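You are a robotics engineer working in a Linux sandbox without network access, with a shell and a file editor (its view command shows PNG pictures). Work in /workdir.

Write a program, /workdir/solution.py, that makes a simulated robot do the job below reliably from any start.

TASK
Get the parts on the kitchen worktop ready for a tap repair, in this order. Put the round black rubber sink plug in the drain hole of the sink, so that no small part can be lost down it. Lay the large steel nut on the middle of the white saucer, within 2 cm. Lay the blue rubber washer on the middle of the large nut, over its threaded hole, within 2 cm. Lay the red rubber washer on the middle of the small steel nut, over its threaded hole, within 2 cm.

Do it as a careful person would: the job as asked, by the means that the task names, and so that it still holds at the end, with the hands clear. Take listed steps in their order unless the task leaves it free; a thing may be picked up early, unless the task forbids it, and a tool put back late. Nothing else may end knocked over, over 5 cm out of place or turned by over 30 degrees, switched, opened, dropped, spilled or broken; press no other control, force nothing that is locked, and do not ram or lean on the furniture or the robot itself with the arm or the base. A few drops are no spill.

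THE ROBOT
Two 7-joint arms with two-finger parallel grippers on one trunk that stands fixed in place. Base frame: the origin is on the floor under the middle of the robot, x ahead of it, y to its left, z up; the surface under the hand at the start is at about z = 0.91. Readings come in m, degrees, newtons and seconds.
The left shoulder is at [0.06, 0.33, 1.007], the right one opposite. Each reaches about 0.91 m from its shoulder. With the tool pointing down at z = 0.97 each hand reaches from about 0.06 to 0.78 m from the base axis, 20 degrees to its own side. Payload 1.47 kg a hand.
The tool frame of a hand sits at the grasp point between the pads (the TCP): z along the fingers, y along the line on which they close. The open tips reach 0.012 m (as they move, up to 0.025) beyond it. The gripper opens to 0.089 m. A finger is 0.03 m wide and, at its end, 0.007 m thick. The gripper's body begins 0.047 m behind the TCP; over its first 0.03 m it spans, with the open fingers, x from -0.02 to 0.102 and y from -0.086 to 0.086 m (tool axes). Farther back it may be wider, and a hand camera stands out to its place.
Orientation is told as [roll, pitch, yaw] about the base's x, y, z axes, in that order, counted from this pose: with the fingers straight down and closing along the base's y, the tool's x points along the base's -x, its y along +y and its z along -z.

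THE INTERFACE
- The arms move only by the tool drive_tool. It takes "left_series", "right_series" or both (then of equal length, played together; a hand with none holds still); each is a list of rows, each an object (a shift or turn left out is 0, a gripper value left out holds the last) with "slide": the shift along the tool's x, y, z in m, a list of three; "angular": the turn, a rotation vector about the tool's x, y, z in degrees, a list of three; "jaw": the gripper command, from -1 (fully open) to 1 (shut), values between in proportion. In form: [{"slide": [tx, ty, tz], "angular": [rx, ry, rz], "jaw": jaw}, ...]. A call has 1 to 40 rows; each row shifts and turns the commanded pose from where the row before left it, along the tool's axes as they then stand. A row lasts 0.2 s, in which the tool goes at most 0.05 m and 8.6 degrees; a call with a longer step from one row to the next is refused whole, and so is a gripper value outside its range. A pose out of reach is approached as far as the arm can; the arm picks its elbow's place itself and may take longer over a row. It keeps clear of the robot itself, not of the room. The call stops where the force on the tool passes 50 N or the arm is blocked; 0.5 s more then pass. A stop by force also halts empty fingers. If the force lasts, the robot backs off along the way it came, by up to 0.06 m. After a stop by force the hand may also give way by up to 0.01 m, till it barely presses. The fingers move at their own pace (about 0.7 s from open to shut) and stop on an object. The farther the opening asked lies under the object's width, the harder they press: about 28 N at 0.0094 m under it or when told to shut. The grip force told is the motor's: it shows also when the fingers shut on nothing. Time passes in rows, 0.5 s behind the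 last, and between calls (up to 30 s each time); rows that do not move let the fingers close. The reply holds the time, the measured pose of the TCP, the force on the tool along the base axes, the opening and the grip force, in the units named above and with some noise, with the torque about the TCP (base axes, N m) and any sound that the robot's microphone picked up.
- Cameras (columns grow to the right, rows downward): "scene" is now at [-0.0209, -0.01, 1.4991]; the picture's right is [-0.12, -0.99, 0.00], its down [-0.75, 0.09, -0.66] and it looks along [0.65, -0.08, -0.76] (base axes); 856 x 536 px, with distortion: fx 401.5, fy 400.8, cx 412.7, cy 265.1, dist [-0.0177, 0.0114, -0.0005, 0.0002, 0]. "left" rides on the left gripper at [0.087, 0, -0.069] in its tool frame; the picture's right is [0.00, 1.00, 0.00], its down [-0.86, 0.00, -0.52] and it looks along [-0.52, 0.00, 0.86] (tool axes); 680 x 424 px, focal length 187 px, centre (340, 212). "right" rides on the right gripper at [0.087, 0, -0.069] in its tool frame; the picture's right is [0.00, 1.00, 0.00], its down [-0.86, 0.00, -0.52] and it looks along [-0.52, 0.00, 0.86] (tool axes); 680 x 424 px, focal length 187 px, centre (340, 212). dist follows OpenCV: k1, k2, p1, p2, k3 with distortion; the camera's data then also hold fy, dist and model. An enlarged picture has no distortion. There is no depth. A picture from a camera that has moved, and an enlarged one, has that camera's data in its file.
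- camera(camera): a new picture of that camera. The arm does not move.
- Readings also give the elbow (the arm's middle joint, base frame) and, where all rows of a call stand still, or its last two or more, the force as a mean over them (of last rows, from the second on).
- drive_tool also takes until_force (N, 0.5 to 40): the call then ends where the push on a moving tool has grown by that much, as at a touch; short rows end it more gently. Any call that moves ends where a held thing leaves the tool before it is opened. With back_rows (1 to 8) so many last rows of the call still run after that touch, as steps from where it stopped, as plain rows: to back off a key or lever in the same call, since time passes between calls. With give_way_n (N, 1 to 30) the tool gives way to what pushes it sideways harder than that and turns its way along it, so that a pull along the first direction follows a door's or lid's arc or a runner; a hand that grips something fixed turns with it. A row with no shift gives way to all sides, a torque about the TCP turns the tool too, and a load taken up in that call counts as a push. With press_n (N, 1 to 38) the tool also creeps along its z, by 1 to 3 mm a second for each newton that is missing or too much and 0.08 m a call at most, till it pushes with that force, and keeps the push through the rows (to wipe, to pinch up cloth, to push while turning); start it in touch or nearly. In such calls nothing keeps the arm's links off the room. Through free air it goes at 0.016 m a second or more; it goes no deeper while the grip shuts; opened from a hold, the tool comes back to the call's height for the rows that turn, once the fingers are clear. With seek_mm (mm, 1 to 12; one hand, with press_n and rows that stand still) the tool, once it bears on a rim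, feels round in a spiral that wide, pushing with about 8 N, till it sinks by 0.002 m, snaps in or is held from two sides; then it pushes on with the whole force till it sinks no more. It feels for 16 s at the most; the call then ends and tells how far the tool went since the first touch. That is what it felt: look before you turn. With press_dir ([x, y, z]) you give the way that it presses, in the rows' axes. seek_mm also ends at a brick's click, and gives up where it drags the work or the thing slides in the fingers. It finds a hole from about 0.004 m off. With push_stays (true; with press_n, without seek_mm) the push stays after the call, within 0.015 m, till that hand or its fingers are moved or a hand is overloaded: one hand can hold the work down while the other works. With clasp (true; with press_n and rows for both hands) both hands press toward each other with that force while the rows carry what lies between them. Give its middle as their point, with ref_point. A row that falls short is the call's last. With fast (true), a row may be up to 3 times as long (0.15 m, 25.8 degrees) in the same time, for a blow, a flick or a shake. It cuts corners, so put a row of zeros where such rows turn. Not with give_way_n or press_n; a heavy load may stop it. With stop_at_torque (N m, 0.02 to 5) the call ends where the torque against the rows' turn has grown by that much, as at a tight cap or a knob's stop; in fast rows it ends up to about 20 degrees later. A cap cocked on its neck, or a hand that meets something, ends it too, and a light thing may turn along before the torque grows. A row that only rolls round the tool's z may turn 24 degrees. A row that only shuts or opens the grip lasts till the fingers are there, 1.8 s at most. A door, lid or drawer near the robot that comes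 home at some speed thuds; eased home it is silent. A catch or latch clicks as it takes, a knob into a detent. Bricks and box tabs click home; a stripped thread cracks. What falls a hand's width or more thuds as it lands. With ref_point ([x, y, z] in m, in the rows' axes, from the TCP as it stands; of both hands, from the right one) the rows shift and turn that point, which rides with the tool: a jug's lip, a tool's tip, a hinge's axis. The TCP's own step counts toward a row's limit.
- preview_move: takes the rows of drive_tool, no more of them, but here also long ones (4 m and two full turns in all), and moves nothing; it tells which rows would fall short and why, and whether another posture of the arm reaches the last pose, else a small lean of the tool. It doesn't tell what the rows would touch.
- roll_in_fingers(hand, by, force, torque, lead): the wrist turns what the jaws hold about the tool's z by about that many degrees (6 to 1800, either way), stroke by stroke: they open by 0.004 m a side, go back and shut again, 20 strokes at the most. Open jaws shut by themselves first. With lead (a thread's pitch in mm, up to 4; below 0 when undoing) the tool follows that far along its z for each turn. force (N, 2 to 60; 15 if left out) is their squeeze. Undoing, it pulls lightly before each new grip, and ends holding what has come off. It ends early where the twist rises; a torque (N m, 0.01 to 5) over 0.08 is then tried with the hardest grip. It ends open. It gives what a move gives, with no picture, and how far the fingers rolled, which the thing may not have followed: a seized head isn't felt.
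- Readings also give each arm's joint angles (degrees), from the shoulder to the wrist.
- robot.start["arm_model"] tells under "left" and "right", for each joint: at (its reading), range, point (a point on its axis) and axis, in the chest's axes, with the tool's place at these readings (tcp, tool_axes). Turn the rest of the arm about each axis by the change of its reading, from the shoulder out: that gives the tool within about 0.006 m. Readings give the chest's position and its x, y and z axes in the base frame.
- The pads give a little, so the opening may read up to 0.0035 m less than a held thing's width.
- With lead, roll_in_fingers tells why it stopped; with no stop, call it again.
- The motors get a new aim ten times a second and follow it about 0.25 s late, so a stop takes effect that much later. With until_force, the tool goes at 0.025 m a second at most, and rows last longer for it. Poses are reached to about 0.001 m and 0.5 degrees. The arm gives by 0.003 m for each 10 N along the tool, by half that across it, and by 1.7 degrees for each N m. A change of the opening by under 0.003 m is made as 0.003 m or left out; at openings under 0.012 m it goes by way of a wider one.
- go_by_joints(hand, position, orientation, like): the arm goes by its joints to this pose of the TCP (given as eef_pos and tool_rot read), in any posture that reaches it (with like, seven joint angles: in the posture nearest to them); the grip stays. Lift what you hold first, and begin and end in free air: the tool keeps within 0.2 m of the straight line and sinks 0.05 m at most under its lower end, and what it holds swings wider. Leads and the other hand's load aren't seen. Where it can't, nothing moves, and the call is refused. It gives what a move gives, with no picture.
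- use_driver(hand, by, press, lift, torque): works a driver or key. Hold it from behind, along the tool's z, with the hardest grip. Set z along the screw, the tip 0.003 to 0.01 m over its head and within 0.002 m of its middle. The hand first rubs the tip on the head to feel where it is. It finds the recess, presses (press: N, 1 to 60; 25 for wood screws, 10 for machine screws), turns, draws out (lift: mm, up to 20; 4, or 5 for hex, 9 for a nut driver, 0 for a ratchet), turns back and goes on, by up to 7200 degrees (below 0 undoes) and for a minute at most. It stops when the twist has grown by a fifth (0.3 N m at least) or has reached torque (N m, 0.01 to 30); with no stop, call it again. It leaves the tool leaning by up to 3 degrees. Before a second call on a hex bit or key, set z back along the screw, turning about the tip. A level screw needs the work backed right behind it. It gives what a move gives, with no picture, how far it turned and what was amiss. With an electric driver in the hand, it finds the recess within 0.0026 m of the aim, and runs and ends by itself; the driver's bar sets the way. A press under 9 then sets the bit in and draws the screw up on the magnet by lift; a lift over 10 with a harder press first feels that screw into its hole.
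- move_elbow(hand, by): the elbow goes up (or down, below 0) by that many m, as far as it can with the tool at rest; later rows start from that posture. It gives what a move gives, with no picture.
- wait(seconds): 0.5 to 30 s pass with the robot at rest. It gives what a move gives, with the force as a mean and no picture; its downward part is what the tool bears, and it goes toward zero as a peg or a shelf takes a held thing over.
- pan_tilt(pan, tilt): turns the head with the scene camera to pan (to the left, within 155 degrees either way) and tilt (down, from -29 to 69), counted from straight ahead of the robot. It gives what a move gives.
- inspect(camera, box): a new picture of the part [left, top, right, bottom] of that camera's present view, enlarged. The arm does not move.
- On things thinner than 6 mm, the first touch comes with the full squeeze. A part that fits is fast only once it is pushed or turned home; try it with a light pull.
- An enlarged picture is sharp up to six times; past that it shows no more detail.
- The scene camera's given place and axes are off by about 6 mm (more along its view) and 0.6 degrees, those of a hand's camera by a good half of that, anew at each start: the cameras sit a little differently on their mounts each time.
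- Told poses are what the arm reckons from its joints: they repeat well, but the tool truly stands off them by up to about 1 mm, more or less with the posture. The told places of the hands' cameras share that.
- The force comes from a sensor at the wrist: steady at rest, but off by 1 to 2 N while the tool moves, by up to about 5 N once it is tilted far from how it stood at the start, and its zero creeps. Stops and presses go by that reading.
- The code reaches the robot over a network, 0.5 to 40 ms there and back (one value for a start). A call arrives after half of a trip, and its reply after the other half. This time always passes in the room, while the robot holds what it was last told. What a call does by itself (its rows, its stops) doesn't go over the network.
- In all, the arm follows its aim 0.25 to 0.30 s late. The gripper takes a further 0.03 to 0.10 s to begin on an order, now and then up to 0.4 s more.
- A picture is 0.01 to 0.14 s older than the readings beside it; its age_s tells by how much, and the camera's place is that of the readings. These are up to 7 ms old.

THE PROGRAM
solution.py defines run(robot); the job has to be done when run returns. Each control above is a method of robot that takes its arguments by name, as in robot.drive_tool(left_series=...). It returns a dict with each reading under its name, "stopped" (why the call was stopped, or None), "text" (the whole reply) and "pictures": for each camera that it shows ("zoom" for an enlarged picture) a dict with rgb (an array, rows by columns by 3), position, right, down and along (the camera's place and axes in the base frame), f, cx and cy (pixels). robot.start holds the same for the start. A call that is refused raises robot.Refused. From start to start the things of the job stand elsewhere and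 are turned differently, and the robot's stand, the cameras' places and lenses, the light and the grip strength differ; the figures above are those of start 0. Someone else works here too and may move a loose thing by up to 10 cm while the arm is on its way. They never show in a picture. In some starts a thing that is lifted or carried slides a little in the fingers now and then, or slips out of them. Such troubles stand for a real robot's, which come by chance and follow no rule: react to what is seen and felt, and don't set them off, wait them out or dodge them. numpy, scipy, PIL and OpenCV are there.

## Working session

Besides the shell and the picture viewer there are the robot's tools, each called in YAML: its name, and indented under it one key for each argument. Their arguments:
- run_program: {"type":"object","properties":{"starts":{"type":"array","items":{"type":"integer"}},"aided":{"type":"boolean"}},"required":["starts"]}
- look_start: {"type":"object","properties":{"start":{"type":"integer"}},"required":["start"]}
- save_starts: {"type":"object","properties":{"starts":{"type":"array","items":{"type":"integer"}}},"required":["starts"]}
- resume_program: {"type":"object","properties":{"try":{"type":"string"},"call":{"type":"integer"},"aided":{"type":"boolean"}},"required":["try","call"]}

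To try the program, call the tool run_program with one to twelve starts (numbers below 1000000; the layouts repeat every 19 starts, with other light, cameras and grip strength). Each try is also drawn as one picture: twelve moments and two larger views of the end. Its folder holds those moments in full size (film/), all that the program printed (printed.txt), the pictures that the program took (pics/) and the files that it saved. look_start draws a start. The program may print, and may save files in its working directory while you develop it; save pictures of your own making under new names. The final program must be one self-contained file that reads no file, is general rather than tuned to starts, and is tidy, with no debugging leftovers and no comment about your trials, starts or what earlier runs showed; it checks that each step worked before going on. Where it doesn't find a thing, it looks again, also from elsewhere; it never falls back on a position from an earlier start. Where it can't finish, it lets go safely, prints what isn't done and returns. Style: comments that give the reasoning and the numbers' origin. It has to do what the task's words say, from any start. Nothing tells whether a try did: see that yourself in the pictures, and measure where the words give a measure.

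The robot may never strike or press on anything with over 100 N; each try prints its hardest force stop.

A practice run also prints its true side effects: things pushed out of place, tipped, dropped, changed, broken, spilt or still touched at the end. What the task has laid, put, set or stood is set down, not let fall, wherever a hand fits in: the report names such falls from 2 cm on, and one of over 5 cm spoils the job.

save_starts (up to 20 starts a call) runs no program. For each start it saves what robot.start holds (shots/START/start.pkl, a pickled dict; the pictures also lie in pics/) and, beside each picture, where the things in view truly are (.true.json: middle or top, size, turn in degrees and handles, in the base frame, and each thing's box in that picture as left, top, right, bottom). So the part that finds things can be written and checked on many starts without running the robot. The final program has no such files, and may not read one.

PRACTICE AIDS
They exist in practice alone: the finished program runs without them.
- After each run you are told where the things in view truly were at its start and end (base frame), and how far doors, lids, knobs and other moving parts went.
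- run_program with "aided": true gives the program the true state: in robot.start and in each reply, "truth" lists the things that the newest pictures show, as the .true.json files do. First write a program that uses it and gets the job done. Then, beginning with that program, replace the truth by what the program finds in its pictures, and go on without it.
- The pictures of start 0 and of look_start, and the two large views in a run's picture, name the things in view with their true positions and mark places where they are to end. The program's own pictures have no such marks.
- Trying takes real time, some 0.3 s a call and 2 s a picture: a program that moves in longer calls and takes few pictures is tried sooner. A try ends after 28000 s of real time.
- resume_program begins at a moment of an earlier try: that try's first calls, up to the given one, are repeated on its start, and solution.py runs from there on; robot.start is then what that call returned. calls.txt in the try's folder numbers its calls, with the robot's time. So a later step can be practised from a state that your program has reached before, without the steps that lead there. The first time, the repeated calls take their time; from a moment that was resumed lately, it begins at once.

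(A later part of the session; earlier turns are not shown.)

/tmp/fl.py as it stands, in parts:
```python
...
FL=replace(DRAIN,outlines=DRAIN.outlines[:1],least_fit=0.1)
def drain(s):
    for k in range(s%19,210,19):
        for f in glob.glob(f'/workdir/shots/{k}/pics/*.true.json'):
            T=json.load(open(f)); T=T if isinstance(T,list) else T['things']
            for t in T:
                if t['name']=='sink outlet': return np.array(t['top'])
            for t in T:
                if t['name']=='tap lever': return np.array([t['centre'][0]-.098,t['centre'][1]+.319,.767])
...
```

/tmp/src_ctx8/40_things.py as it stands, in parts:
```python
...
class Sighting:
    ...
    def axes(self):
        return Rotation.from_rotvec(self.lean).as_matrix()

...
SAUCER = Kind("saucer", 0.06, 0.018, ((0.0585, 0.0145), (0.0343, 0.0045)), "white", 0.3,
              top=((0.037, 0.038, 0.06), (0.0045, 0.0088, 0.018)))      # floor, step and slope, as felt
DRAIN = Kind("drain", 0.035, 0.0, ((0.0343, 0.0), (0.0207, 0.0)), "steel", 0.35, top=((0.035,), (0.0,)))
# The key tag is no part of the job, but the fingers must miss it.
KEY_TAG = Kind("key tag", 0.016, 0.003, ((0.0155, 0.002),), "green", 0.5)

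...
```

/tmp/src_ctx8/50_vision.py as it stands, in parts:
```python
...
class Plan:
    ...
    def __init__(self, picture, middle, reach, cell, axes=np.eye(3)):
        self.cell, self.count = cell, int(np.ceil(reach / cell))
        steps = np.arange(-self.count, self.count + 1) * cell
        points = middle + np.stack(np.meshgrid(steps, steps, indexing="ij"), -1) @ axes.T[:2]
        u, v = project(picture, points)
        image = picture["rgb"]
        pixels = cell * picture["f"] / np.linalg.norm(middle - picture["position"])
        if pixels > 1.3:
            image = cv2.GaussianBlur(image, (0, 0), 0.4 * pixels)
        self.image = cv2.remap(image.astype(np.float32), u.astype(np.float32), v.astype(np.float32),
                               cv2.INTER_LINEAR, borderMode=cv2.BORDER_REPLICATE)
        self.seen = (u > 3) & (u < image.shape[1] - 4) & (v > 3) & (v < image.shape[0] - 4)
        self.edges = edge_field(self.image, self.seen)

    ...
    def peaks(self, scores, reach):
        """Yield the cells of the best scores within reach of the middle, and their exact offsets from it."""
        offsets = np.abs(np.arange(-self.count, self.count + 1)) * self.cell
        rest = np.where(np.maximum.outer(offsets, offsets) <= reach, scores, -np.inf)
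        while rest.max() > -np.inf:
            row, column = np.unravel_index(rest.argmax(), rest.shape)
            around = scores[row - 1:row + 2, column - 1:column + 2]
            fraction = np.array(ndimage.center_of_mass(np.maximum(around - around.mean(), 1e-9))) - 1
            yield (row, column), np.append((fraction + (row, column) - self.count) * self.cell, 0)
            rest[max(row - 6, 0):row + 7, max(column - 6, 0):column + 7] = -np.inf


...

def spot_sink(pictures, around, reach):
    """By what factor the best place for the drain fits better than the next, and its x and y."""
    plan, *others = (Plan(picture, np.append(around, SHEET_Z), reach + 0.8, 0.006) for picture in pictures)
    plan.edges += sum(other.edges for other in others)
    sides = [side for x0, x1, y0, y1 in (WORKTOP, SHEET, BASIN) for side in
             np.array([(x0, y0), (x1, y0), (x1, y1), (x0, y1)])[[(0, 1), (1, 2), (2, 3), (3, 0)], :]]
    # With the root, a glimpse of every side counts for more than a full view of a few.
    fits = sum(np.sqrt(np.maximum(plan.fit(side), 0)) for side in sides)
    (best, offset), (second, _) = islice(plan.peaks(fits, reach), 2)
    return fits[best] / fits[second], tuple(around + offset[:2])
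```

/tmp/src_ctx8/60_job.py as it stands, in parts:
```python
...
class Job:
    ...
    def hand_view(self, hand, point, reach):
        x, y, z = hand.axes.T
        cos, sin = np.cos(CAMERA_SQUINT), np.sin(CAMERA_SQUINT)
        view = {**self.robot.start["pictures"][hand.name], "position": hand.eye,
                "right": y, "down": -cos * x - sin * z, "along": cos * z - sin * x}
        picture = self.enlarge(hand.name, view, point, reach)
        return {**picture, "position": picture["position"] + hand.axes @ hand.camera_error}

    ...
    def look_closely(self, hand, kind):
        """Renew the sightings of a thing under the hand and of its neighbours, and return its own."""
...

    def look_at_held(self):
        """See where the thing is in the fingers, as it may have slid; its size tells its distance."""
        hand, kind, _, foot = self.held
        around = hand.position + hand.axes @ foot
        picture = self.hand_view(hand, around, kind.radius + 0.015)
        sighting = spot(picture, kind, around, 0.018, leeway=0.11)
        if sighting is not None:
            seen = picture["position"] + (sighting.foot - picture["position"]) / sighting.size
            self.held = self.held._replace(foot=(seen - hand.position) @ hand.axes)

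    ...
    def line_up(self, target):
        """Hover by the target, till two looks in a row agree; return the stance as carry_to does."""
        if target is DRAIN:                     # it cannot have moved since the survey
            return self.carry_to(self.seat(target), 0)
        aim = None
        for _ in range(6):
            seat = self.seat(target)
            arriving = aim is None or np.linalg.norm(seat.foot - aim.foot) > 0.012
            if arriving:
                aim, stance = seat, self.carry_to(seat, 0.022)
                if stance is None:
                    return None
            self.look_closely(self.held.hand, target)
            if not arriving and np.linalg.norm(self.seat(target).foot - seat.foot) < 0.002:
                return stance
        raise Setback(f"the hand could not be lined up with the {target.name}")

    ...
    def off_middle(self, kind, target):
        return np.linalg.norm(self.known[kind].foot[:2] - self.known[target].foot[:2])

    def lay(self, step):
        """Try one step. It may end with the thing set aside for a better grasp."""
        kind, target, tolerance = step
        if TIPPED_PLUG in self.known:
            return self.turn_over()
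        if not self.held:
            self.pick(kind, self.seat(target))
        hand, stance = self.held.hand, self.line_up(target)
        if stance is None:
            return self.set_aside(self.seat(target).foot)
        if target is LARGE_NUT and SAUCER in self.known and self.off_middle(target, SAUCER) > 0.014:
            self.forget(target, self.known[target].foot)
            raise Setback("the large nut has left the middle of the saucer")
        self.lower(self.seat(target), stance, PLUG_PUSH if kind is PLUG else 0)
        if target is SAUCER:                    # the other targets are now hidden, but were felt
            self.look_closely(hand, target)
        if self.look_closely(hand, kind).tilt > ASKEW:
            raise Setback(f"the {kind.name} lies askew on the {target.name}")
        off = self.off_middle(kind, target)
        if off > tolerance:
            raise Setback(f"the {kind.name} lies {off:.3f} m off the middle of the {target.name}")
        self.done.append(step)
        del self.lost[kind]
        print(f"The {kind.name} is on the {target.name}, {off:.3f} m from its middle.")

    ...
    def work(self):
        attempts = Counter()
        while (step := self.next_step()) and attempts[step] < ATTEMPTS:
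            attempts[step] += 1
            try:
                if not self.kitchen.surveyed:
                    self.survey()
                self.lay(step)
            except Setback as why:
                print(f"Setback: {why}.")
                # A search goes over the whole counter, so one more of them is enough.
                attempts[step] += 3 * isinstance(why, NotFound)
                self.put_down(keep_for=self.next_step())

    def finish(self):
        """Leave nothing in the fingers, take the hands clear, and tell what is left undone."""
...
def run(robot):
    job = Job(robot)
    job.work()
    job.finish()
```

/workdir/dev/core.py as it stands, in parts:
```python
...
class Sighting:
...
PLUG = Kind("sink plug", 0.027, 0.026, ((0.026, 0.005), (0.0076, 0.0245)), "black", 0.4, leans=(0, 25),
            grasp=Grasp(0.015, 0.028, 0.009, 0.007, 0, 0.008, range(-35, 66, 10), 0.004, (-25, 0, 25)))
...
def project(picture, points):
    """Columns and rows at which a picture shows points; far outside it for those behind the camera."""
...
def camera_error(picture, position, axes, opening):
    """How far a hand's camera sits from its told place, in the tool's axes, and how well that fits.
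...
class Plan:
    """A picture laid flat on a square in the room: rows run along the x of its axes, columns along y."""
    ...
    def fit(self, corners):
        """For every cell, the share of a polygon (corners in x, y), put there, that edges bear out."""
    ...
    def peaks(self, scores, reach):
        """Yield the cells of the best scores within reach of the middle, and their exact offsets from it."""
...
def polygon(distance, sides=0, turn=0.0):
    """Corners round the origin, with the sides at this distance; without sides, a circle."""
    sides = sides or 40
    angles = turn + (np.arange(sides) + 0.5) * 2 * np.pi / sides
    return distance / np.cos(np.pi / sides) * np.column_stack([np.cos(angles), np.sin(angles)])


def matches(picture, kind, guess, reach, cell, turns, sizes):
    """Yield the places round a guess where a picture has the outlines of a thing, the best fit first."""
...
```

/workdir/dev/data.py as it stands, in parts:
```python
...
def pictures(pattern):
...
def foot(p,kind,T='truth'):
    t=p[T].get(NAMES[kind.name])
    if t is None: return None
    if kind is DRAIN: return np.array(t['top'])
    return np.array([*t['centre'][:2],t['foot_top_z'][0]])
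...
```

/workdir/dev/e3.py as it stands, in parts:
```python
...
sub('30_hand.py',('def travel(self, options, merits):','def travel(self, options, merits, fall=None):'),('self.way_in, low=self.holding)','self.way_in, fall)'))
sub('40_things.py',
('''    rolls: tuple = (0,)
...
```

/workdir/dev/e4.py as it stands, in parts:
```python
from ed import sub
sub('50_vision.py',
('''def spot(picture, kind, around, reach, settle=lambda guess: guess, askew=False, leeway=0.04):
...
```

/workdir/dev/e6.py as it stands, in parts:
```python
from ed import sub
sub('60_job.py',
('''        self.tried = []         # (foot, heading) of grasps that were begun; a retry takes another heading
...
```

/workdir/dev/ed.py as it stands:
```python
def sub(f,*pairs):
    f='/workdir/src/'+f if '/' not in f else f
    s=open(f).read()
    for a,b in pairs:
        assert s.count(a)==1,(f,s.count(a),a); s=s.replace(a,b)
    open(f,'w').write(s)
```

```bash
cd /workdir/dev; export OMP_NUM_THREADS=1; python3 - <<'E'
from ed import sub
sub('40_things.py',('''top=((0.035,), (0.0,)))
''','''top=((0.035,), (0.0,)))
FLANGE = replace(DRAIN, outlines=DRAIN.outlines[:1], least_fit=0.39)     # what shows of it round the plug
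'''))
sub('60_job.py',('''    def look_at_held(self):''','''    def look_at_flange(self, hand):
        """Renew the drain's place by the rim of its flange, a hairline that only a fine search finds."""
        before = self.known[DRAIN]
        picture = self.hand_view(hand, before.foot, 0.05)
        flange = next(matches(picture, FLANGE, before, 0.01, FLANGE.radius / 40, [0], [1]))
        if flange.fit > FLANGE.least_fit:
            self.known[DRAIN] = flange

    def look_at_held(self):'''),
('''        if target is SAUCER:                    # the other targets are now hidden, but were felt
            self.look_closely(hand, target)
''','''        if target is DRAIN:
            self.look_at_flange(hand)
        elif target is SAUCER:                  # the nuts are now hidden, but were felt
            self.look_closely(hand, target)
'''))
E
cat > t_off.py <<'E'
# test: the survey is 8 mm off; only the plug step is run
STEPS = STEPS[:1]
_survey = Job.survey
def _sv(self):
    _survey(self)
    a = np.random.default_rng(int(1e4*abs(self.known[DRAIN].foot[0]))).uniform(0, 6.28)
    self.known[DRAIN].foot[:2] += 0.008*np.array([np.cos(a), np.sin(a)])
Job.survey = _sv
E
grep -n "spot\|matches" mock.py | head; python3 build.py log check verb t_off; awk 'length>110' ../src/*.py
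```

```text
72:def spot(pic,kind,around,reach,settle=None,doubt=None,leeway=0):
76:core.spot=spot
```

run_program:
  starts: [266,265,260]
  aided: true

```text
start 266: the program ran to its end; ended at 113 s after 43 calls; force stops 0; side effects: none; picture: runs/032_start266/film.png
truly, at the start (base frame, m): sink plug middle [0.564, -0.01, 0.925], turned -97.0 degrees; sink outlet top [0.525, 0.295, 0.767], turned -90.0 degrees; m sixteen nut middle [0.287, -0.306, 0.916], turned -129.0 degrees; saucer middle [0.538, -0.404, 0.919], turned -86.0 degrees; trap washer middle [0.287, -0.482, 0.911], turned -51.0 degrees; hose washer middle [0.396, -0.56, 0.911], turned -19.0 degrees; m ten nut middle [0.335, -0.345, 0.914], turned -28.0 degrees; tap lever middle [0.623, -0.024, 1.064], turned to -0.0 degrees (shut 0.0, open 28.0); dish cloth middle [0.608, 0.055, 0.997], its own corners [[0.633, 0.02, 0.944], [0.598, 0.106, 0.957], [0.579, 0.101, 0.958], [0.611, 0.014, 0.945]], 20% lying open; key tag middle [0.32, -0.536, 0.911], turned 0.0 degrees; kettle middle [0.666, -0.714, 1.03], turned -78.0 degrees; kettle switch middle [0.58, -0.757, 0.948], turned to 0.0 degrees (shut 0.0, open 14.0); kettle base middle [0.66, -0.685, 0.921], turned -78.0 degrees; kettle cord middle [0.747, -0.316, 0.945]; kettle plug middle [0.829, -0.128, 1.075], turned -90.0 degrees
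truly, at the end (base frame, m): sink plug middle [0.517, 0.297, 0.78], turned -81.0 degrees; sink outlet top [0.525, 0.295, 0.767], turned -90.0 degrees; m sixteen nut middle [0.287, -0.306, 0.916], turned -129.0 degrees; saucer middle [0.538, -0.404, 0.919], turned -86.0 degrees; trap washer middle [0.287, -0.482, 0.911], turned -51.0 degrees; hose washer middle [0.396, -0.56, 0.911], turned -19.0 degrees; m ten nut middle [0.335, -0.345, 0.914], turned -28.0 degrees; key tag middle [0.32, -0.536, 0.911], turned 0.0 degrees; dishwasher start key middle [0.248, -0.365, 0.815], slid to -0.0 (shut 0.0, open 0.003); sponge middle [0.582, 0.55, 0.926]; washing-up liquid bottle middle [0.715, 0.55, 1.04], turned -48.0 degrees; cutlery drawer middle [0.448, -0.79, 0.797], slid to 0.0 (shut 0.0, open 0.42); kettle switch middle [0.58, -0.757, 0.948], turned to 0.0 degrees (shut 0.0, open 14.0)
truly, parts that move: tap lever turns from 0 (shut) to 28 (open) degrees: -0 at the start, -0 to -0 on the way, -0 at the end; kettle switch turns from 0 (shut) to 14 (open) degrees: 0 at the start, 0 to 0 on the way, 0 at the end; soap pump slides from 0 (shut) to 13 (open) mm: -0 at the start, -0 to -0 on the way, -0 at the end; dishwasher start key slides from 0 (shut) to 3 (open) mm: -0 at the start, -0 to -0 on the way, -0 at the end; cutlery drawer slides from 0 (shut) to 420 (open) mm: 0 at the start, 0 to 0 on the way, 0 at the end
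The sink plug is on the drain, 0.001 m from its middle.
cpu 11 wall 95

start 265: the program ran to its end; ended at 178 s after 90 calls; force stops 0; side effects: none; picture: runs/032_start265/film.png
truly, at the start (base frame, m): sink plug middle [0.711, 0.64, 0.925], turned 126.0 degrees; m sixteen nut middle [0.369, 0.414, 0.916], turned 80.0 degrees; saucer middle [0.553, 0.377, 0.919], turned 63.0 degrees; trap washer middle [0.443, 0.339, 0.911], turned 31.0 degrees; hose washer middle [0.469, 0.097, 0.911], turned 93.0 degrees; m ten nut middle [0.54, 0.106, 0.914], turned 86.0 degrees; key tag middle [0.412, 0.19, 0.911], turned 0.0 degrees; kettle lid middle [0.661, -0.039, 1.136], turned to -0.0 degrees (shut 0.0, open 82.0); dishwasher start key middle [0.248, 0.285, 0.815], slid to -0.0 (shut 0.0, open 0.003); kettle switch middle [0.58, -0.107, 0.948], turned to 0.0 degrees (shut 0.0, open 14.0); tap lever middle [0.623, 0.626, 1.064], turned to -0.0 degrees (shut 0.0, open 28.0); kettle middle [0.666, -0.064, 1.03], turned -78.0 degrees; cutlery drawer middle [0.448, -0.14, 0.797], slid to 0.0 (shut 0.0, open 0.42); kettle base middle [0.66, -0.035, 0.921], turned -78.0 degrees
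truly, at the end (base frame, m): sink plug middle [0.527, 0.944, 0.78], turned 144.0 degrees; sink outlet top [0.525, 0.945, 0.767], turned -90.0 degrees; m sixteen nut middle [0.369, 0.414, 0.916], turned 80.0 degrees; saucer middle [0.553, 0.377, 0.919], turned 63.0 degrees; trap washer middle [0.443, 0.339, 0.911], turned 31.0 degrees; hose washer middle [0.469, 0.097, 0.911], turned 93.0 degrees; m ten nut middle [0.54, 0.106, 0.914], turned 86.0 degrees; dishwasher start key middle [0.248, 0.285, 0.815], slid to -0.0 (shut 0.0, open 0.003); cutlery drawer middle [0.448, -0.14, 0.797], slid to 0.0 (shut 0.0, open 0.42); key tag middle [0.412, 0.19, 0.911], turned 0.0 degrees; kettle switch middle [0.58, -0.107, 0.948], turned to 0.0 degrees (shut 0.0, open 14.0); tap lever middle [0.623, 0.626, 1.064], turned to -0.0 degrees (shut 0.0, open 28.0); dish cloth middle [0.608, 0.705, 0.997], its own corners [[0.633, 0.67, 0.944], [0.598, 0.756, 0.957], [0.579, 0.751, 0.958], [0.611, 0.664, 0.945]], 20% lying open
truly, parts that move: kettle lid turns from 0 (shut) to 82 (open) degrees: -0 at the start, -0 to -0 on the way, -0 at the end; dishwasher start key slides from 0 (shut) to 3 (open) mm: -0 at the start, -0 to -0 on the way, -0 at the end; kettle switch turns from 0 (shut) to 14 (open) degrees: 0 at the start, 0 to 0 on the way, 0 at the end; tap lever turns from 0 (shut) to 28 (open) degrees: -0 at the start, -0 to -0 on the way, -0 at the end; cutlery drawer slides from 0 (shut) to 420 (open) mm: 0 at the start, 0 to 0 on the way, 0 at the end
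Setback: the sink plug lies 0.009 m off the middle of the drain.
The sink plug is on the drain, 0.002 m from its middle.
cpu 26 wall 171

start 260: the program ran to its end; ended at 189 s after 108 calls; force stops 0; side effects: none; picture: runs/032_start260/film.png
truly, at the start (base frame, m): sink plug middle [0.762, 0.093, 0.925], turned 35.0 degrees; sink outlet top [0.575, 0.345, 0.767], turned -90.0 degrees; m sixteen nut middle [0.587, -0.327, 0.916], turned 178.0 degrees; saucer middle [0.475, -0.524, 0.919], turned -93.0 degrees; trap washer middle [0.475, -0.341, 0.911], turned -54.0 degrees; hose washer middle [0.376, -0.305, 0.911], turned -1.0 degrees; m ten nut middle [0.386, -0.333, 0.914], turned -95.0 degrees; key tag middle [0.37, -0.449, 0.911], turned 0.0 degrees; sponge middle [0.632, 0.6, 0.926]; dishwasher rinse key middle [0.298, -0.226, 0.835], slid to -0.0 (shut 0.0, open 0.003); dishwasher quick key middle [0.298, -0.188, 0.835], slid to -0.0 (shut 0.0, open 0.003); dishwasher start key middle [0.298, -0.315, 0.815], slid to -0.0 (shut 0.0, open 0.003); dishwasher eco key middle [0.298, -0.15, 0.835], slid to -0.0 (shut 0.0, open 0.003); dishwasher power key middle [0.298, -0.107, 0.835], slid to -0.0 (shut 0.0, open 0.003); bottle cap middle [0.765, 0.6, 1.165], turned -48.0 degrees; washing-up liquid bottle middle [0.765, 0.6, 1.04], turned -48.0 degrees
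truly, at the end (base frame, m): sink plug middle [0.576, 0.346, 0.78], turned 137.0 degrees; sink outlet top [0.575, 0.345, 0.767], turned -90.0 degrees; m sixteen nut middle [0.587, -0.327, 0.916], turned 178.0 degrees; saucer middle [0.475, -0.524, 0.919], turned -93.0 degrees; trap washer middle [0.475, -0.341, 0.911], turned -54.0 degrees; hose washer middle [0.376, -0.305, 0.911], turned -1.0 degrees; m ten nut middle [0.386, -0.333, 0.914], turned -95.0 degrees; key tag middle [0.37, -0.449, 0.911], turned 0.0 degrees; dishwasher start key middle [0.298, -0.315, 0.815], slid to -0.0 (shut 0.0, open 0.003); sponge middle [0.632, 0.6, 0.926]; dishwasher rinse key middle [0.298, -0.226, 0.835], slid to -0.0 (shut 0.0, open 0.003); dishwasher quick key middle [0.298, -0.188, 0.835], slid to -0.0 (shut 0.0, open 0.003); cutlery drawer middle [0.498, -0.74, 0.797], slid to 0.0 (shut 0.0, open 0.42); washing-up liquid bottle middle [0.765, 0.6, 1.04], turned -48.0 degrees
truly, parts that move: dishwasher rinse key slides from 0 (shut) to 3 (open) mm: -0 at the start, -0 to -0 on the way, -0 at the end; dishwasher quick key slides from 0 (shut) to 3 (open) mm: -0 at the start, -0 to -0 on the way, -0 at the end; dishwasher start key slides from 0 (shut) to 3 (open) mm: -0 at the start, -0 to -0 on the way, -0 at the end; dishwasher eco key slides from 0 (shut) to 3 (open) mm: -0 at the start, -0 to -0 on the way, -0 at the end; dishwasher power key slides from 0 (shut) to 3 (open) mm: -0 at the start, -0 to -0 on the way, -0 at the end; soap pump slides from 0 (shut) to 13 (open) mm: -0 at the start, -0 to -0 on the way, -0 at the end; cutlery drawer slides from 0 (shut) to 420 (open) mm: 0 at the start, 0 to 0 on the way, 0 at the end; tap lever turns from 0 (shut) to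 28 (open) degrees: -0 at the start, -0 to -0 on the way, -0 at the end
Setback: the sink plug lies 0.009 m off the middle of the drain.
The sink plug is on the drain, 0.001 m from its middle.
cpu 34 wall 197
```

```bash
cd /workdir/dev; export OMP_NUM_THREADS=1; cat > /tmp/fl6.py <<'E'
import sys; sys.path.insert(0,'/workdir/dev')
exec(open('/tmp/fl.py').read().split('fs=[]')[0])
cal={}; ims=[]
for p in pictures('032_'):
    if p['cam']=='scene' or not p['file'].endswith('zoom.png'): continue
    s=int(p['run'].split('start')[-1]); D=drain(s); key=(s,p['cam'])
    if np.linalg.norm(p['tcp']-D)>.17: continue
    if key not in cal:
        cal[key]=camera_error(p,p['tcp'],p['axes'],p['w']); print(cal[key]); continue
    p['position']=p['position']+p['axes']@cal[key][0]
    u,v=project(p,D[None])
    if not(0<u[0]<680 and 0<v[0]<424) or p['tcp'][2]>.9 or p['holding']: continue
    m=list(islice(matches(p,FL,Sighting(D),.015,.00086,[0],[.97,.985,1,1.015,1.03]),2))
    print(p['id'],[(((x.foot-D)[:2]*1000).round(1).tolist(),round(float(x.fit),2),x.size) for x in m],[(q[1],q[2]-D,q[5] and q[5][0]-D) for q in p['queries']])
    if s==266:
        im=p['rgb'][:,:,::-1].copy(); u,v=project(p,D+np.insert(polygon(.0343),2,0,axis=1))
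        for a,b in zip(u,v): cv2.circle(im,(int(a),int(b)),2,(0,0,255),-1)
        cv2.imwrite('t.png',im)
E
python3 /tmp/fl6.py
```

```text
(array([-0.0014,  0.0008, -0.0046]), np.float64(0.6289177210748534))
032_260/101 [([1.2, 0.7], 0.5, 0.985), ([-0.3, -9.6], 0.25, 0.97)] []
032_260/102 [([1.3, 0.7], 0.5, 0.985), ([-0.3, -9.5], 0.25, 0.97)] [('sink plug', array([ 0.0056, -0.0055,  0.    ]), array([ 0.0073, -0.0061,  0.    ])), ('saucer', array([ 0.0056, -0.0055,  0.    ]), None), ('large nut', array([ 0.0056, -0.0055,  0.    ]), None), ('small nut', array([ 0.0056, -0.0055,  0.    ]), None), ('blue washer', array([ 0.0056, -0.0055,  0.    ]), None), ('red washer', array([ 0.0056, -0.0055,  0.    ]), None), ('key tag', array([ 0.0056, -0.0055,  0.    ]), None)]
032_260/104 [([1.4, 0.3], 0.55, 1), ([2.7, -12.8], 0.25, 0.97)] [('sink plug', array([ 0.0073, -0.0061,  0.    ]), array([ 0.0074, -0.0065,  0.    ])), ('saucer', array([ 0.0073, -0.0061,  0.    ]), None), ('large nut', array([ 0.0073, -0.0061,  0.    ]), None), ('small nut', array([ 0.0073, -0.0061,  0.    ]), None), ('blue washer', array([ 0.0073, -0.0061,  0.    ]), None), ('red washer', array([ 0.0073, -0.0061,  0.    ]), None), ('key tag', array([ 0.0073, -0.0061,  0.    ]), None)]
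032_260/106 [([1.4, 0.2], 0.56, 1), ([2.4, -12.8], 0.25, 0.97)] [('sink plug', array([ 0.0074, -0.0065,  0.    ]), array([ 0.0075, -0.0066,  0.    ])), ('saucer', array([ 0.0074, -0.0065,  0.    ]), None), ('large nut', array([ 0.0074, -0.0065,  0.    ]), None), ('small nut', array([ 0.0074, -0.0065,  0.    ]), None), ('blue washer', array([ 0.0074, -0.0065,  0.    ]), None), ('red washer', array([ 0.0074, -0.0065,  0.    ]), None), ('key tag', array([ 0.0074, -0.0065,  0.    ]), None)]
032_260/123 [([1.1, 0.4], 0.51, 1), ([-2.1, 8.9], 0.3, 0.97)] []
032_260/124 [([0.9, 0.2], 0.53, 1), ([-2.3, 8.8], 0.3, 0.97)] [('sink plug', array([0.0015, 0.0007, 0.    ]), array([0.0018, 0.0012, 0.    ])), ('saucer', array([0.0015, 0.0007, 0.    ]), None), ('large nut', array([0.0015, 0.0007, 0.    ]), None), ('small nut', array([0.0015, 0.0007, 0.    ]), None), ('blue washer', array([0.0015, 0.0007, 0.    ]), None), ('red washer', array([0.0015, 0.0007, 0.    ]), None), ('key tag', array([0.0015, 0.0007, 0.    ]), None)]
(array([ 0.0007, -0.0004,  0.0006]), np.float64(0.4085938486692929))
032_265/080 [([1.9, -0.3], 0.51, 1.015), ([0.8, 12.3], 0.34, 0.97)] []
032_265/081 [([1.8, -0.3], 0.51, 1.015), ([0.9, 12.3], 0.34, 0.97)] [('sink plug', array([-0.0049,  0.0051,  0.    ]), array([-0.0025,  0.0078,  0.    ])), ('saucer', array([-0.0049,  0.0051,  0.    ]), None), ('large nut', array([-0.0049,  0.0051,  0.    ]), None), ('small nut', array([-0.0049,  0.0051,  0.    ]), None), ('blue washer', array([-0.0049,  0.0051,  0.    ]), None), ('red washer', array([-0.0049,  0.0051,  0.    ]), None), ('key tag', array([-0.0049,  0.0051,  0.    ]), None)]
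032_265/084 [([2.0, -0.5], 0.28, 1), ([0.7, 12.5], 0.2, 0.97)] []
032_265/085 [([2.0, -0.7], 0.45, 1), ([-9.8, 5.8], 0.26, 0.97)] [('sink plug', array([-0.0025,  0.0078,  0.    ]), array([-0.0024,  0.0077,  0.    ])), ('saucer', array([-0.0025,  0.0078,  0.    ]), None), ('large nut', array([-0.0025,  0.0078,  0.    ]), None), ('small nut', array([-0.0025,  0.0078,  0.    ]), None), ('blue washer', array([-0.0025,  0.0078,  0.    ]), None), ('red washer', array([-0.0025,  0.0078,  0.    ]), None), ('key tag', array([-0.0025,  0.0078,  0.    ]), None)]
032_265/087 [([1.9, -0.7], 0.46, 1), ([0.4, 13.3], 0.26, 0.97)] [('sink plug', array([-0.0024,  0.0077,  0.    ]), array([-0.0024,  0.0077,  0.    ])), ('saucer', array([-0.0024,  0.0077,  0.    ]), None), ('large nut', array([-0.0024,  0.0077,  0.    ]), None), ('small nut', array([-0.0024,  0.0077,  0.    ]), None), ('blue washer', array([-0.0024,  0.0077,  0.    ]), None), ('red washer', array([-0.0024,  0.0077,  0.    ]), None), ('key tag', array([-0.0024,  0.0077,  0.    ]), None)]
032_265/104 [([2.0, -1.2], 0.51, 1), ([-4.7, -5.2], 0.27, 0.97)] []
032_265/105 [([2.3, -1.1], 0.5, 1), ([-4.5, -5.1], 0.29, 0.97)] [('sink plug', array([ 0.0016, -0.0005,  0.    ]), array([ 0.003 , -0.0018,  0.    ])), ('saucer', array([ 0.0016, -0.0005,  0.    ]), None), ('large nut', array([ 0.0016, -0.0005,  0.    ]), None), ('small nut', array([ 0.0016, -0.0005,  0.    ]), None), ('blue washer', array([ 0.0016, -0.0005,  0.    ]), None), ('red washer', array([ 0.0016, -0.0005,  0.    ]), None), ('key tag', array([ 0.0016, -0.0005,  0.    ]), None)]
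(array([-0.0028, -0.0028, -0.0003]), np.float64(0.5793518777625819))
032_266/051 [([1.3, 0.7], 0.34, 0.97), ([-13.2, -3.3], 0.3, 1.03)] []
032_266/052 [([1.4, 0.7], 0.34, 0.97), ([-13.1, -3.2], 0.3, 1.03)] [('sink plug', array([-0.0074,  0.0042,  0.    ]), array([-0.007 ,  0.0036,  0.    ])), ('saucer', array([-0.0074,  0.0042,  0.    ]), None), ('large nut', array([-0.0074,  0.0042,  0.    ]), None), ('small nut', array([-0.0074,  0.0042,  0.    ]), None), ('blue washer', array([-0.0074,  0.0042,  0.    ]), None), ('red washer', array([-0.0074,  0.0042,  0.    ]), None), ('key tag', array([-0.0074,  0.0042,  0.    ]), None)]
```

View /workdir/dev/t.png

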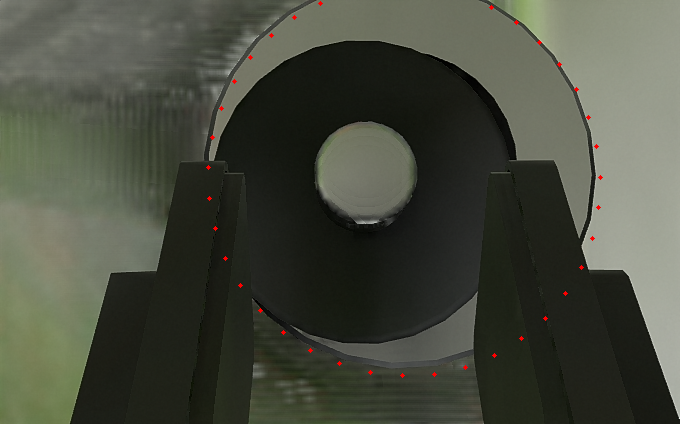

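```bash
cd /workdir/dev; export OMP_NUM_THREADS=1; cat > /tmp/fl7.py <<'E'
import sys; sys.path.insert(0,'/workdir/dev')
exec(open('/tmp/fl.py').read().split('fs=[]')[0])
cal={}; ims=[]
for p in (p for r in ('019_','030_','032_') for p in pictures(r)):
    if p['cam']=='scene' or not p['file'].endswith('zoom.png'): continue
    s=int(p['run'].split('start')[-1]); D=drain(s); key=(p['run'],p['cam'])
    if np.linalg.norm(p['tcp']-D)>.17: continue
    if key not in cal:
        cal[key]=camera_error(p,p['tcp'],p['axes'],p['w']); continue
    p['position']=p['position']+p['axes']@cal[key][0]
    q=[q for q in p['queries'] if q[1]=='sink plug' and q[5]]
    if not q or p['holding'] or q[0][5][0][2]>.8: continue
    plug=q[0][5][0]
    plan=Plan(p,plug,0.055,0.0009)
    steps=np.arange(-plan.count,plan.count+1)*plan.cell
    plan.edges[np.hypot.outer(steps,steps)<PLUG.radius+0.002]=0
    fits=plan.fit(polygon(.0343))
    print(p['id'],((plug-D)[:2]*1000).round(1),[(((plug+o-D)[:2]*1000).round(1).tolist(),round(float(fits[c]),2)) for c,o in islice(plan.peaks(fits,.015),2)])
E
python3 /tmp/fl7.py
```

```text
019_209/044 [-1.1  3.2] [([0.0, 0.5], 0.42), ([-5.8, 3.0], 0.11)]
019_219/046 [-1.2  3.4] [([0.0, 0.1], 0.46), ([-1.0, -5.7], 0.1)]
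019_220/107 [2.6 0.5] [([2.1, 0.1], 0.56), ([7.1, 2.7], 0.14)]
019_221/077 [-0.2 -1.8] [([1.8, 0.0], 0.53), ([-4.2, 1.0], 0.15)]
019_222/072 [1.5 1.3] [([0.9, -0.6], 0.48), ([-1.3, -5.9], 0.1)]
019_223/045 [-1.8 -2.9] [([-1.5, -0.4], 0.56), ([-0.5, -7.6], 0.25)]
019_224/045 [1.6 0.5] [([1.4, -0.0], 0.45), ([-4.0, -1.3], 0.13)]
030_246/094 [-1.2  1.5] [([0.4, 0.4], 0.52), ([1.1, 6.0], 0.16)]
030_247/051 [ 1.9 -2.7] [([1.8, 0.1], 0.47), ([-3.8, 2.3], 0.11)]
030_248/049 [-0.4 -1.9] [([1.3, 0.0], 0.63), ([-4.5, 0.5], 0.14)]
030_249/072 [-0.2 -0.6] [([0.2, -0.6], 0.4), ([-14.6, 8.8], 0.1)]
030_250/049 [-0.6  0.2] [([0.8, -0.6], 0.54), ([-4.5, 0.3], 0.13)]
030_251/054 [ 0.3 -1.7] [([0.0, 0.2], 0.53), ([-5.2, 4.4], 0.12)]
030_252/049 [1.1 2.8] [([1.7, 1.1], 0.57), ([-3.5, 2.1], 0.12)]
030_253/049 [0.8 0.2] [([1.3, 0.8], 0.7), ([1.3, -4.6], 0.23)]
030_254/053 [1.2 0.2] [([0.8, 0.7], 0.44), ([-4.4, -3.1], 0.11)]
030_255/074 [-1.5  1.1] [([-0.0, -0.4], 0.44), ([-5.5, 1.5], 0.16)]
030_256/068 [-2.  -0.9] [([0.6, -1.5], 0.44), ([-16.9, 10.0], 0.1)]
030_258/113 [3.6 0.9] [([2.0, 0.8], 0.63), ([7.6, 3.8], 0.18)]
032_260/102 [ 7.3 -6.1] [([1.5, 0.7], 0.3), ([11.5, -8.0], 0.17)]
032_260/104 [ 7.4 -6.5] [([1.5, 0.3], 0.36), ([2.9, -4.9], 0.16)]
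032_260/106 [ 7.5 -6.6] [([1.5, 0.2], 0.36), ([12.0, -7.5], 0.16)]
032_260/124 [1.8 1.2] [([1.1, 0.1], 0.51), ([6.5, 0.3], 0.21)]
032_265/081 [-2.5  7.8] [([2.0, -0.7], 0.4), ([-3.9, 12.5], 0.17)]
032_265/085 [-2.4  7.7] [([2.0, -0.9], 0.38), ([-2.4, 12.9], 0.17)]
032_265/087 [-2.4  7.7] [([2.0, -0.9], 0.37), ([-2.5, 13.0], 0.17)]
032_265/105 [ 3.  -1.8] [([2.3, -1.3], 0.49), ([0.4, 4.1], 0.13)]
032_266/052 [-7.   3.6] [([0.6, 0.8], 0.29), ([-6.5, 3.2], 0.13)]
```

```bash
cd /workdir/dev; export OMP_NUM_THREADS=1; cp /tmp/src_ctx8/40_things.py /tmp/src_ctx8/60_job.py ../src/; python3 - <<'E'
from ed import sub
sub('50_vision.py',
('''        steps = np.arange(-self.count, self.count + 1) * cell
        points = middle + np.stack(np.meshgrid(steps, steps, indexing="ij"), -1) @ axes.T[:2]
''','''        self.steps = np.arange(-self.count, self.count + 1) * cell
        points = middle + np.stack(np.meshgrid(self.steps, self.steps, indexing="ij"), -1) @ axes.T[:2]
'''),
('''        offsets = np.abs(np.arange(-self.count, self.count + 1)) * self.cell
        rest = np.where(np.maximum.outer(offsets, offsets) <= reach, scores, -np.inf)
''','''        offsets = np.abs(self.steps)
        rest = np.where(np.maximum.outer(offsets, offsets) <= reach, scores, -np.inf)
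'''),
('''def spot_sink(pictures''','''def spot_flange(picture, drain, plug):
    """The drain's sighting, renewed by the rim of its flange if that can be made out round the plug."""
    plan = Plan(picture, drain.foot, 0.05, DRAIN.radius / 40)
    x, y, _ = plug.foot - drain.foot
    # The plug's own edge would pass for a part of the rim.
    plan.edges[np.hypot.outer(plan.steps - x, plan.steps - y) < PLUG.radius + 0.002] = 0
    fits = plan.fit(polygon(DRAIN.outlines[0][0]))
    cell, offset = next(plan.peaks(fits, 0.01))
    return Sighting(drain.foot + offset) if fits[cell] > 0.2 else drain      # half hidden, it fits by 0.3


def spot_sink(pictures'''))
sub('60_job.py',('''        if target is SAUCER:                    # the other targets are now hidden, but were felt
''','''        if target is SAUCER:                    # a nut is now hidden, but was felt
'''),
('''        off = self.off_middle(kind, target)
        if off > tolerance:''','''        if target is DRAIN:
            drain = self.known[DRAIN]
            self.known[DRAIN] = spot_flange(self.hand_view(hand, drain.foot, 0.06), drain, self.known[PLUG])
        off = self.off_middle(kind, target)
        if off > tolerance:'''))
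E
sed -i 's/^core.spot=spot$/core.spot=spot; core.spot_flange=lambda p,d,g:d/' mock.py; python3 build.py log check verb t_off; awk 'length>110' ../src/*.py; diff -r /tmp/src_ctx8 ../src; python3 mock.py 3 | tail -6
```

```text
diff -r /tmp/src_ctx8/50_vision.py ../src/50_vision.py
75,76c75,76
<         steps = np.arange(-self.count, self.count + 1) * cell
<         points = middle + np.stack(np.meshgrid(steps, steps, indexing="ij"), -1) @ axes.T[:2]
---
>         self.steps = np.arange(-self.count, self.count + 1) * cell
>         points = middle + np.stack(np.meshgrid(self.steps, self.steps, indexing="ij"), -1) @ axes.T[:2]
103c103
<         offsets = np.abs(np.arange(-self.count, self.count + 1)) * self.cell
---
>         offsets = np.abs(self.steps)
184a185,195
> 
> 
> def spot_flange(picture, drain, plug):
>     """The drain's sighting, renewed by the rim of its flange if that can be made out round the plug."""
>     plan = Plan(picture, drain.foot, 0.05, DRAIN.radius / 40)
>     x, y, _ = plug.foot - drain.foot
>     # The plug's own edge would pass for a part of the rim.
>     plan.edges[np.hypot.outer(plan.steps - x, plan.steps - y) < PLUG.radius + 0.002] = 0
>     fits = plan.fit(polygon(DRAIN.outlines[0][0]))
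>     cell, offset = next(plan.peaks(fits, 0.01))
>     return Sighting(drain.foot + offset) if fits[cell] > 0.2 else drain      # half hidden, it fits by 0.3
diff -r /tmp/src_ctx8/60_job.py ../src/60_job.py
502c502
<         if target is SAUCER:                    # the other targets are now hidden, but were felt
---
>         if target is SAUCER:                    # a nut is now hidden, but was felt
505a506,508
>         if target is DRAIN:
>             drain = self.known[DRAIN]
>             self.known[DRAIN] = spot_flange(self.hand_view(hand, drain.foot, 0.06), drain, self.known[PLUG])
== start 3 plug [-0.005 -0.294  0.145]
The sink plug is on the drain, 0.000 m from its middle.
The large nut is on the saucer, 0.000 m from its middle.
The blue washer is on the large nut, 0.000 m from its middle.
The red washer is on the small nut, 0.000 m from its middle.
   calls 81 pics 33 robot t 144 cpu 7 min room 0.0334 (20, 'left', 1, array([-0.027, -0.074,  0.999]))
```

run_program:
  starts: [266,258,251]
  aided: true

```text
start 266: the program ran to its end; ended at 132 s after 64 calls; force stops 0; side effects: none; picture: runs/033_start266/film.png
truly, at the start (base frame, m): sink plug middle [0.564, -0.01, 0.925], turned -97.0 degrees; sink outlet top [0.525, 0.295, 0.767], turned -90.0 degrees; m sixteen nut middle [0.287, -0.306, 0.916], turned -129.0 degrees; saucer middle [0.538, -0.404, 0.919], turned -86.0 degrees; trap washer middle [0.287, -0.482, 0.911], turned -51.0 degrees; hose washer middle [0.396, -0.56, 0.911], turned -19.0 degrees; m ten nut middle [0.335, -0.345, 0.914], turned -28.0 degrees; tap lever middle [0.623, -0.024, 1.064], turned to -0.0 degrees (shut 0.0, open 28.0); dish cloth middle [0.608, 0.055, 0.997], its own corners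 [[0.633, 0.02, 0.944], [0.598, 0.106, 0.957], [0.579, 0.101, 0.958], [0.611, 0.014, 0.945]], 20% lying open; key tag middle [0.32, -0.536, 0.911], turned 0.0 degrees; kettle middle [0.666, -0.714, 1.03], turned -78.0 degrees; kettle switch middle [0.58, -0.757, 0.948], turned to 0.0 degrees (shut 0.0, open 14.0); kettle base middle [0.66, -0.685, 0.921], turned -78.0 degrees; kettle cord middle [0.747, -0.316, 0.945]; kettle plug middle [0.829, -0.128, 1.075], turned -90.0 degrees
truly, at the end (base frame, m): sink plug middle [0.526, 0.295, 0.78], turned -71.0 degrees; sink outlet top [0.525, 0.295, 0.767], turned -90.0 degrees; m sixteen nut middle [0.287, -0.306, 0.916], turned -129.0 degrees; saucer middle [0.538, -0.404, 0.919], turned -86.0 degrees; trap washer middle [0.287, -0.482, 0.911], turned -51.0 degrees; hose washer middle [0.396, -0.56, 0.911], turned -19.0 degrees; m ten nut middle [0.335, -0.345, 0.914], turned -28.0 degrees; key tag middle [0.32, -0.536, 0.911], turned 0.0 degrees; dishwasher start key middle [0.248, -0.365, 0.815], slid to -0.0 (shut 0.0, open 0.003); sponge middle [0.582, 0.55, 0.926]; checked hand towel middle [-0.108, 0.571, 1.023], its own corners [[-0.215, 0.56, 0.655], [-0.053, 0.545, 0.656], [-0.126, 0.521, 1.222], [-0.098, 0.599, 1.219]], 5% lying open; cutlery drawer middle [0.448, -0.79, 0.797], slid to 0.0 (shut 0.0, open 0.42); kettle switch middle [0.58, -0.757, 0.948], turned to 0.0 degrees (shut 0.0, open 14.0); washing-up liquid bottle middle [0.715, 0.55, 1.04], turned -48.0 degrees
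truly, parts that move: tap lever turns from 0 (shut) to 28 (open) degrees: -0 at the start, -0 to -0 on the way, -0 at the end; kettle switch turns from 0 (shut) to 14 (open) degrees: 0 at the start, 0 to 0 on the way, 0 at the end; soap pump slides from 0 (shut) to 13 (open) mm: -0 at the start, -0 to -0 on the way, -0 at the end; dishwasher start key slides from 0 (shut) to 3 (open) mm: -0 at the start, -0 to -0 on the way, -0 at the end; cutlery drawer slides from 0 (shut) to 420 (open) mm: 0 at the start, 0 to 0 on the way, 0 at the end
Setback: the sink plug lies 0.010 m off the middle of the drain.
The sink plug is on the drain, 0.001 m from its middle.
cpu 17 wall 118

start 258: the program ran to its end; ended at 206 s after 105 calls; force stops 0; side effects: none; picture: runs/033_start258/film.png
truly, at the start (base frame, m): sink plug middle [0.78, -0.046, 0.925], turned -125.0 degrees; sink outlet top [0.575, 0.295, 0.767], turned -90.0 degrees; m sixteen nut middle [0.329, -0.493, 0.916], turned -1.0 degrees; saucer middle [0.583, -0.391, 0.919], turned -8.0 degrees; trap washer middle [0.354, -0.234, 0.911], turned -29.0 degrees; hose washer middle [0.385, -0.595, 0.911], turned 133.0 degrees; m ten nut middle [0.478, -0.45, 0.914], turned -147.0 degrees; sponge middle [0.632, 0.55, 0.926]; key tag middle [0.37, -0.51, 0.911], turned 0.0 degrees; bottle cap middle [0.765, 0.55, 1.165], turned -48.0 degrees; washing-up liquid bottle middle [0.765, 0.55, 1.04], turned -48.0 degrees; dishwasher start key middle [0.298, -0.365, 0.815], slid to -0.0 (shut 0.0, open 0.003); dishwasher rinse key middle [0.298, -0.276, 0.835], slid to -0.0 (shut 0.0, open 0.003); dishwasher quick key middle [0.298, -0.238, 0.835], slid to -0.0 (shut 0.0, open 0.003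); soap pump middle [0.841, 0.505, 1.125], slid to -0.0 (shut 0.0, open 0.013); dishwasher eco key middle [0.298, -0.2, 0.835], slid to -0.0 (shut 0.0, open 0.003)
truly, at the end (base frame, m): sink plug middle [0.578, 0.295, 0.78], turned -102.0 degrees; sink outlet top [0.575, 0.295, 0.767], turned -90.0 degrees; m sixteen nut middle [0.329, -0.493, 0.916], turned -1.0 degrees; saucer middle [0.583, -0.391, 0.919], turned -8.0 degrees; trap washer middle [0.354, -0.234, 0.911], turned -29.0 degrees; hose washer middle [0.385, -0.595, 0.911], turned 133.0 degrees; m ten nut middle [0.478, -0.45, 0.914], turned -147.0 degrees; key tag middle [0.37, -0.51, 0.911], turned 0.0 degrees; dishwasher start key middle [0.298, -0.365, 0.815], slid to -0.0 (shut 0.0, open 0.003); dishwasher rinse key middle [0.298, -0.276, 0.835], slid to -0.0 (shut 0.0, open 0.003); sponge middle [0.632, 0.55, 0.926]; cutlery drawer middle [0.498, -0.79, 0.797], slid to 0.0 (shut 0.0, open 0.42)
truly, parts that move: dishwasher start key slides from 0 (shut) to 3 (open) mm: -0 at the start, -0 to -0 on the way, -0 at the end; dishwasher rinse key slides from 0 (shut) to 3 (open) mm: -0 at the start, -0 to -0 on the way, -0 at the end; dishwasher quick key slides from 0 (shut) to 3 (open) mm: -0 at the start, -0 to -0 on the way, -0 at the end; soap pump slides from 0 (shut) to 13 (open) mm: -0 at the start, -0 to -0 on the way, -0 at the end; dishwasher eco key slides from 0 (shut) to 3 (open) mm: -0 at the start, -0 to -0 on the way, -0 at the end; dishwasher power key slides from 0 (shut) to 3 (open) mm: -0 at the start, -0 to -0 on the way, -0 at the end; cutlery drawer slides from 0 (shut) to 420 (open) mm: 0 at the start, 0 to 0 on the way, 0 at the end; tap lever turns from 0 (shut)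 to 28 (open) degrees: -0 at the start, -0 to -0 on the way, -0 at the end
Setback: the sink plug lies 0.007 m off the middle of the drain.
The sink plug is on the drain, 0.002 m from its middle.
cpu 31 wall 190

start 251: the program ran to its end; ended at 131 s after 68 calls; force stops 0; side effects: none; picture: runs/033_start251/film.png
truly, at the start (base frame, m): sink plug middle [0.707, 0.254, 0.925], turned 180.0 degrees; sink outlet top [0.525, 0.645, 0.767], turned -90.0 degrees; m sixteen nut middle [0.262, -0.026, 0.916], turned -92.0 degrees; saucer middle [0.524, -0.112, 0.919], turned 166.0 degrees; trap washer middle [0.526, 0.099, 0.911], turned -140.0 degrees; hose washer middle [0.26, 0.023, 0.911], turned 147.0 degrees; m ten nut middle [0.287, -0.171, 0.914], turned -23.0 degrees; key tag middle [0.32, -0.197, 0.911], turned 0.0 degrees; tap lever middle [0.623, 0.326, 1.064], turned to -0.0 degrees (shut 0.0, open 28.0); kettle lid middle [0.661, -0.339, 1.136], turned to -0.0 degrees (shut 0.0, open 82.0); dish cloth middle [0.608, 0.405, 0.997], its own corners [[0.633, 0.37, 0.944], [0.598, 0.456, 0.957], [0.579, 0.451, 0.958], [0.611, 0.364, 0.945]], 20% lying open; dishwasher start key middle [0.248, -0.015, 0.815], slid to -0.0 (shut 0.0, open 0.003); kettle middle [0.666, -0.364, 1.03], turned -78.0 degrees; kettle switch middle [0.58, -0.407, 0.948], turned to 0.0 degrees (shut 0.0, open 14.0); kettle base middle [0.66, -0.335, 0.921], turned -78.0 degrees; kettle cord middle [0.747, 0.034, 0.945]
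truly, at the end (base frame, m): sink plug middle [0.525, 0.644, 0.78], turned 179.0 degrees; sink outlet top [0.525, 0.645, 0.767], turned -90.0 degrees; m sixteen nut middle [0.262, -0.026, 0.916], turned -92.0 degrees; saucer middle [0.524, -0.112, 0.919], turned 166.0 degrees; trap washer middle [0.526, 0.099, 0.911], turned -140.0 degrees; hose washer middle [0.26, 0.023, 0.911], turned 147.0 degrees; m ten nut middle [0.287, -0.171, 0.914], turned -23.0 degrees; cutlery drawer middle [0.448, -0.44, 0.797], slid to 0.0 (shut 0.0, open 0.42); dish cloth middle [0.608, 0.405, 0.997], its own corners [[0.633, 0.37, 0.944], [0.598, 0.456, 0.957], [0.579, 0.451, 0.958], [0.611, 0.364, 0.945]], 20% lying open; key tag middle [0.32, -0.197, 0.911], turned 0.0 degrees; kettle switch middle [0.58, -0.407, 0.948], turned to 0.0 degrees (shut 0.0, open 14.0); tap lever middle [0.623, 0.326, 1.064], turned to -0.0 degrees (shut 0.0, open 28.0); portion drawer middle [0.443, -0.44, 0.673], slid to 0.0 (shut 0.0, open 0.42)
truly, parts that move: tap lever turns from 0 (shut) to 28 (open) degrees: -0 at the start, -0 to -0 on the way, -0 at the end; kettle lid turns from 0 (shut) to 82 (open) degrees: -0 at the start, -0 to -0 on the way, -0 at the end; dishwasher start key slides from 0 (shut) to 3 (open) mm: -0 at the start, -0 to -0 on the way, -0 at the end; kettle switch turns from 0 (shut) to 14 (open) degrees: 0 at the start, 0 to 0 on the way, 0 at the end; cutlery drawer slides from 0 (shut) to 420 (open) mm: 0 at the start, 0 to 0 on the way, 0 at the end; portion drawer slides from 0 (shut) to 420 (open) mm: 0 at the start, 0 to 0 on the way, 0 at the end
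Setback: the sink plug lies 0.006 m off the middle of the drain.
The sink plug is on the drain, 0.001 m from its middle.
cpu 17 wall 115
```

```bash
cd /workdir/dev; export OMP_NUM_THREADS=1; python3 - <<'E'
from ed import sub
sub('60_job.py',('''                self.lay(step)
            except Setback as why:''','''                self.lay(step)
            except (Setback, self.robot.Refused) as why:'''),
('''    job.work()
    job.finish()''','''    try:
        job.work()
    finally:
        job.finish()'''))
E
python3 build.py final; python3 mock.py 5 | tail -6; rm -rf /tmp/src_ctx8; cp -r ../src /tmp/src_ctx8; cd ..; grep -c "" solution.py; grep -n -i -E "truth|pickle|open\(|QUERIES|_survey" solution.py; tail -8 solution.py
```

```text
== start 5 plug [ 0.168 -0.427  0.145]
The sink plug is on the drain, 0.000 m from its middle.
The large nut is on the saucer, 0.000 m from its middle.
The blue washer is on the large nut, 0.000 m from its middle.
The red washer is on the small nut, 0.000 m from its middle.
   calls 83 pics 33 robot t 150 cpu 7 min room 0.0134 (18, 'left', 2, array([ 0.017, -0.358,  1.065]))
1573


def run(robot):
    job = Job(robot)
    try:
        job.work()
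    finally:
        job.finish()
```

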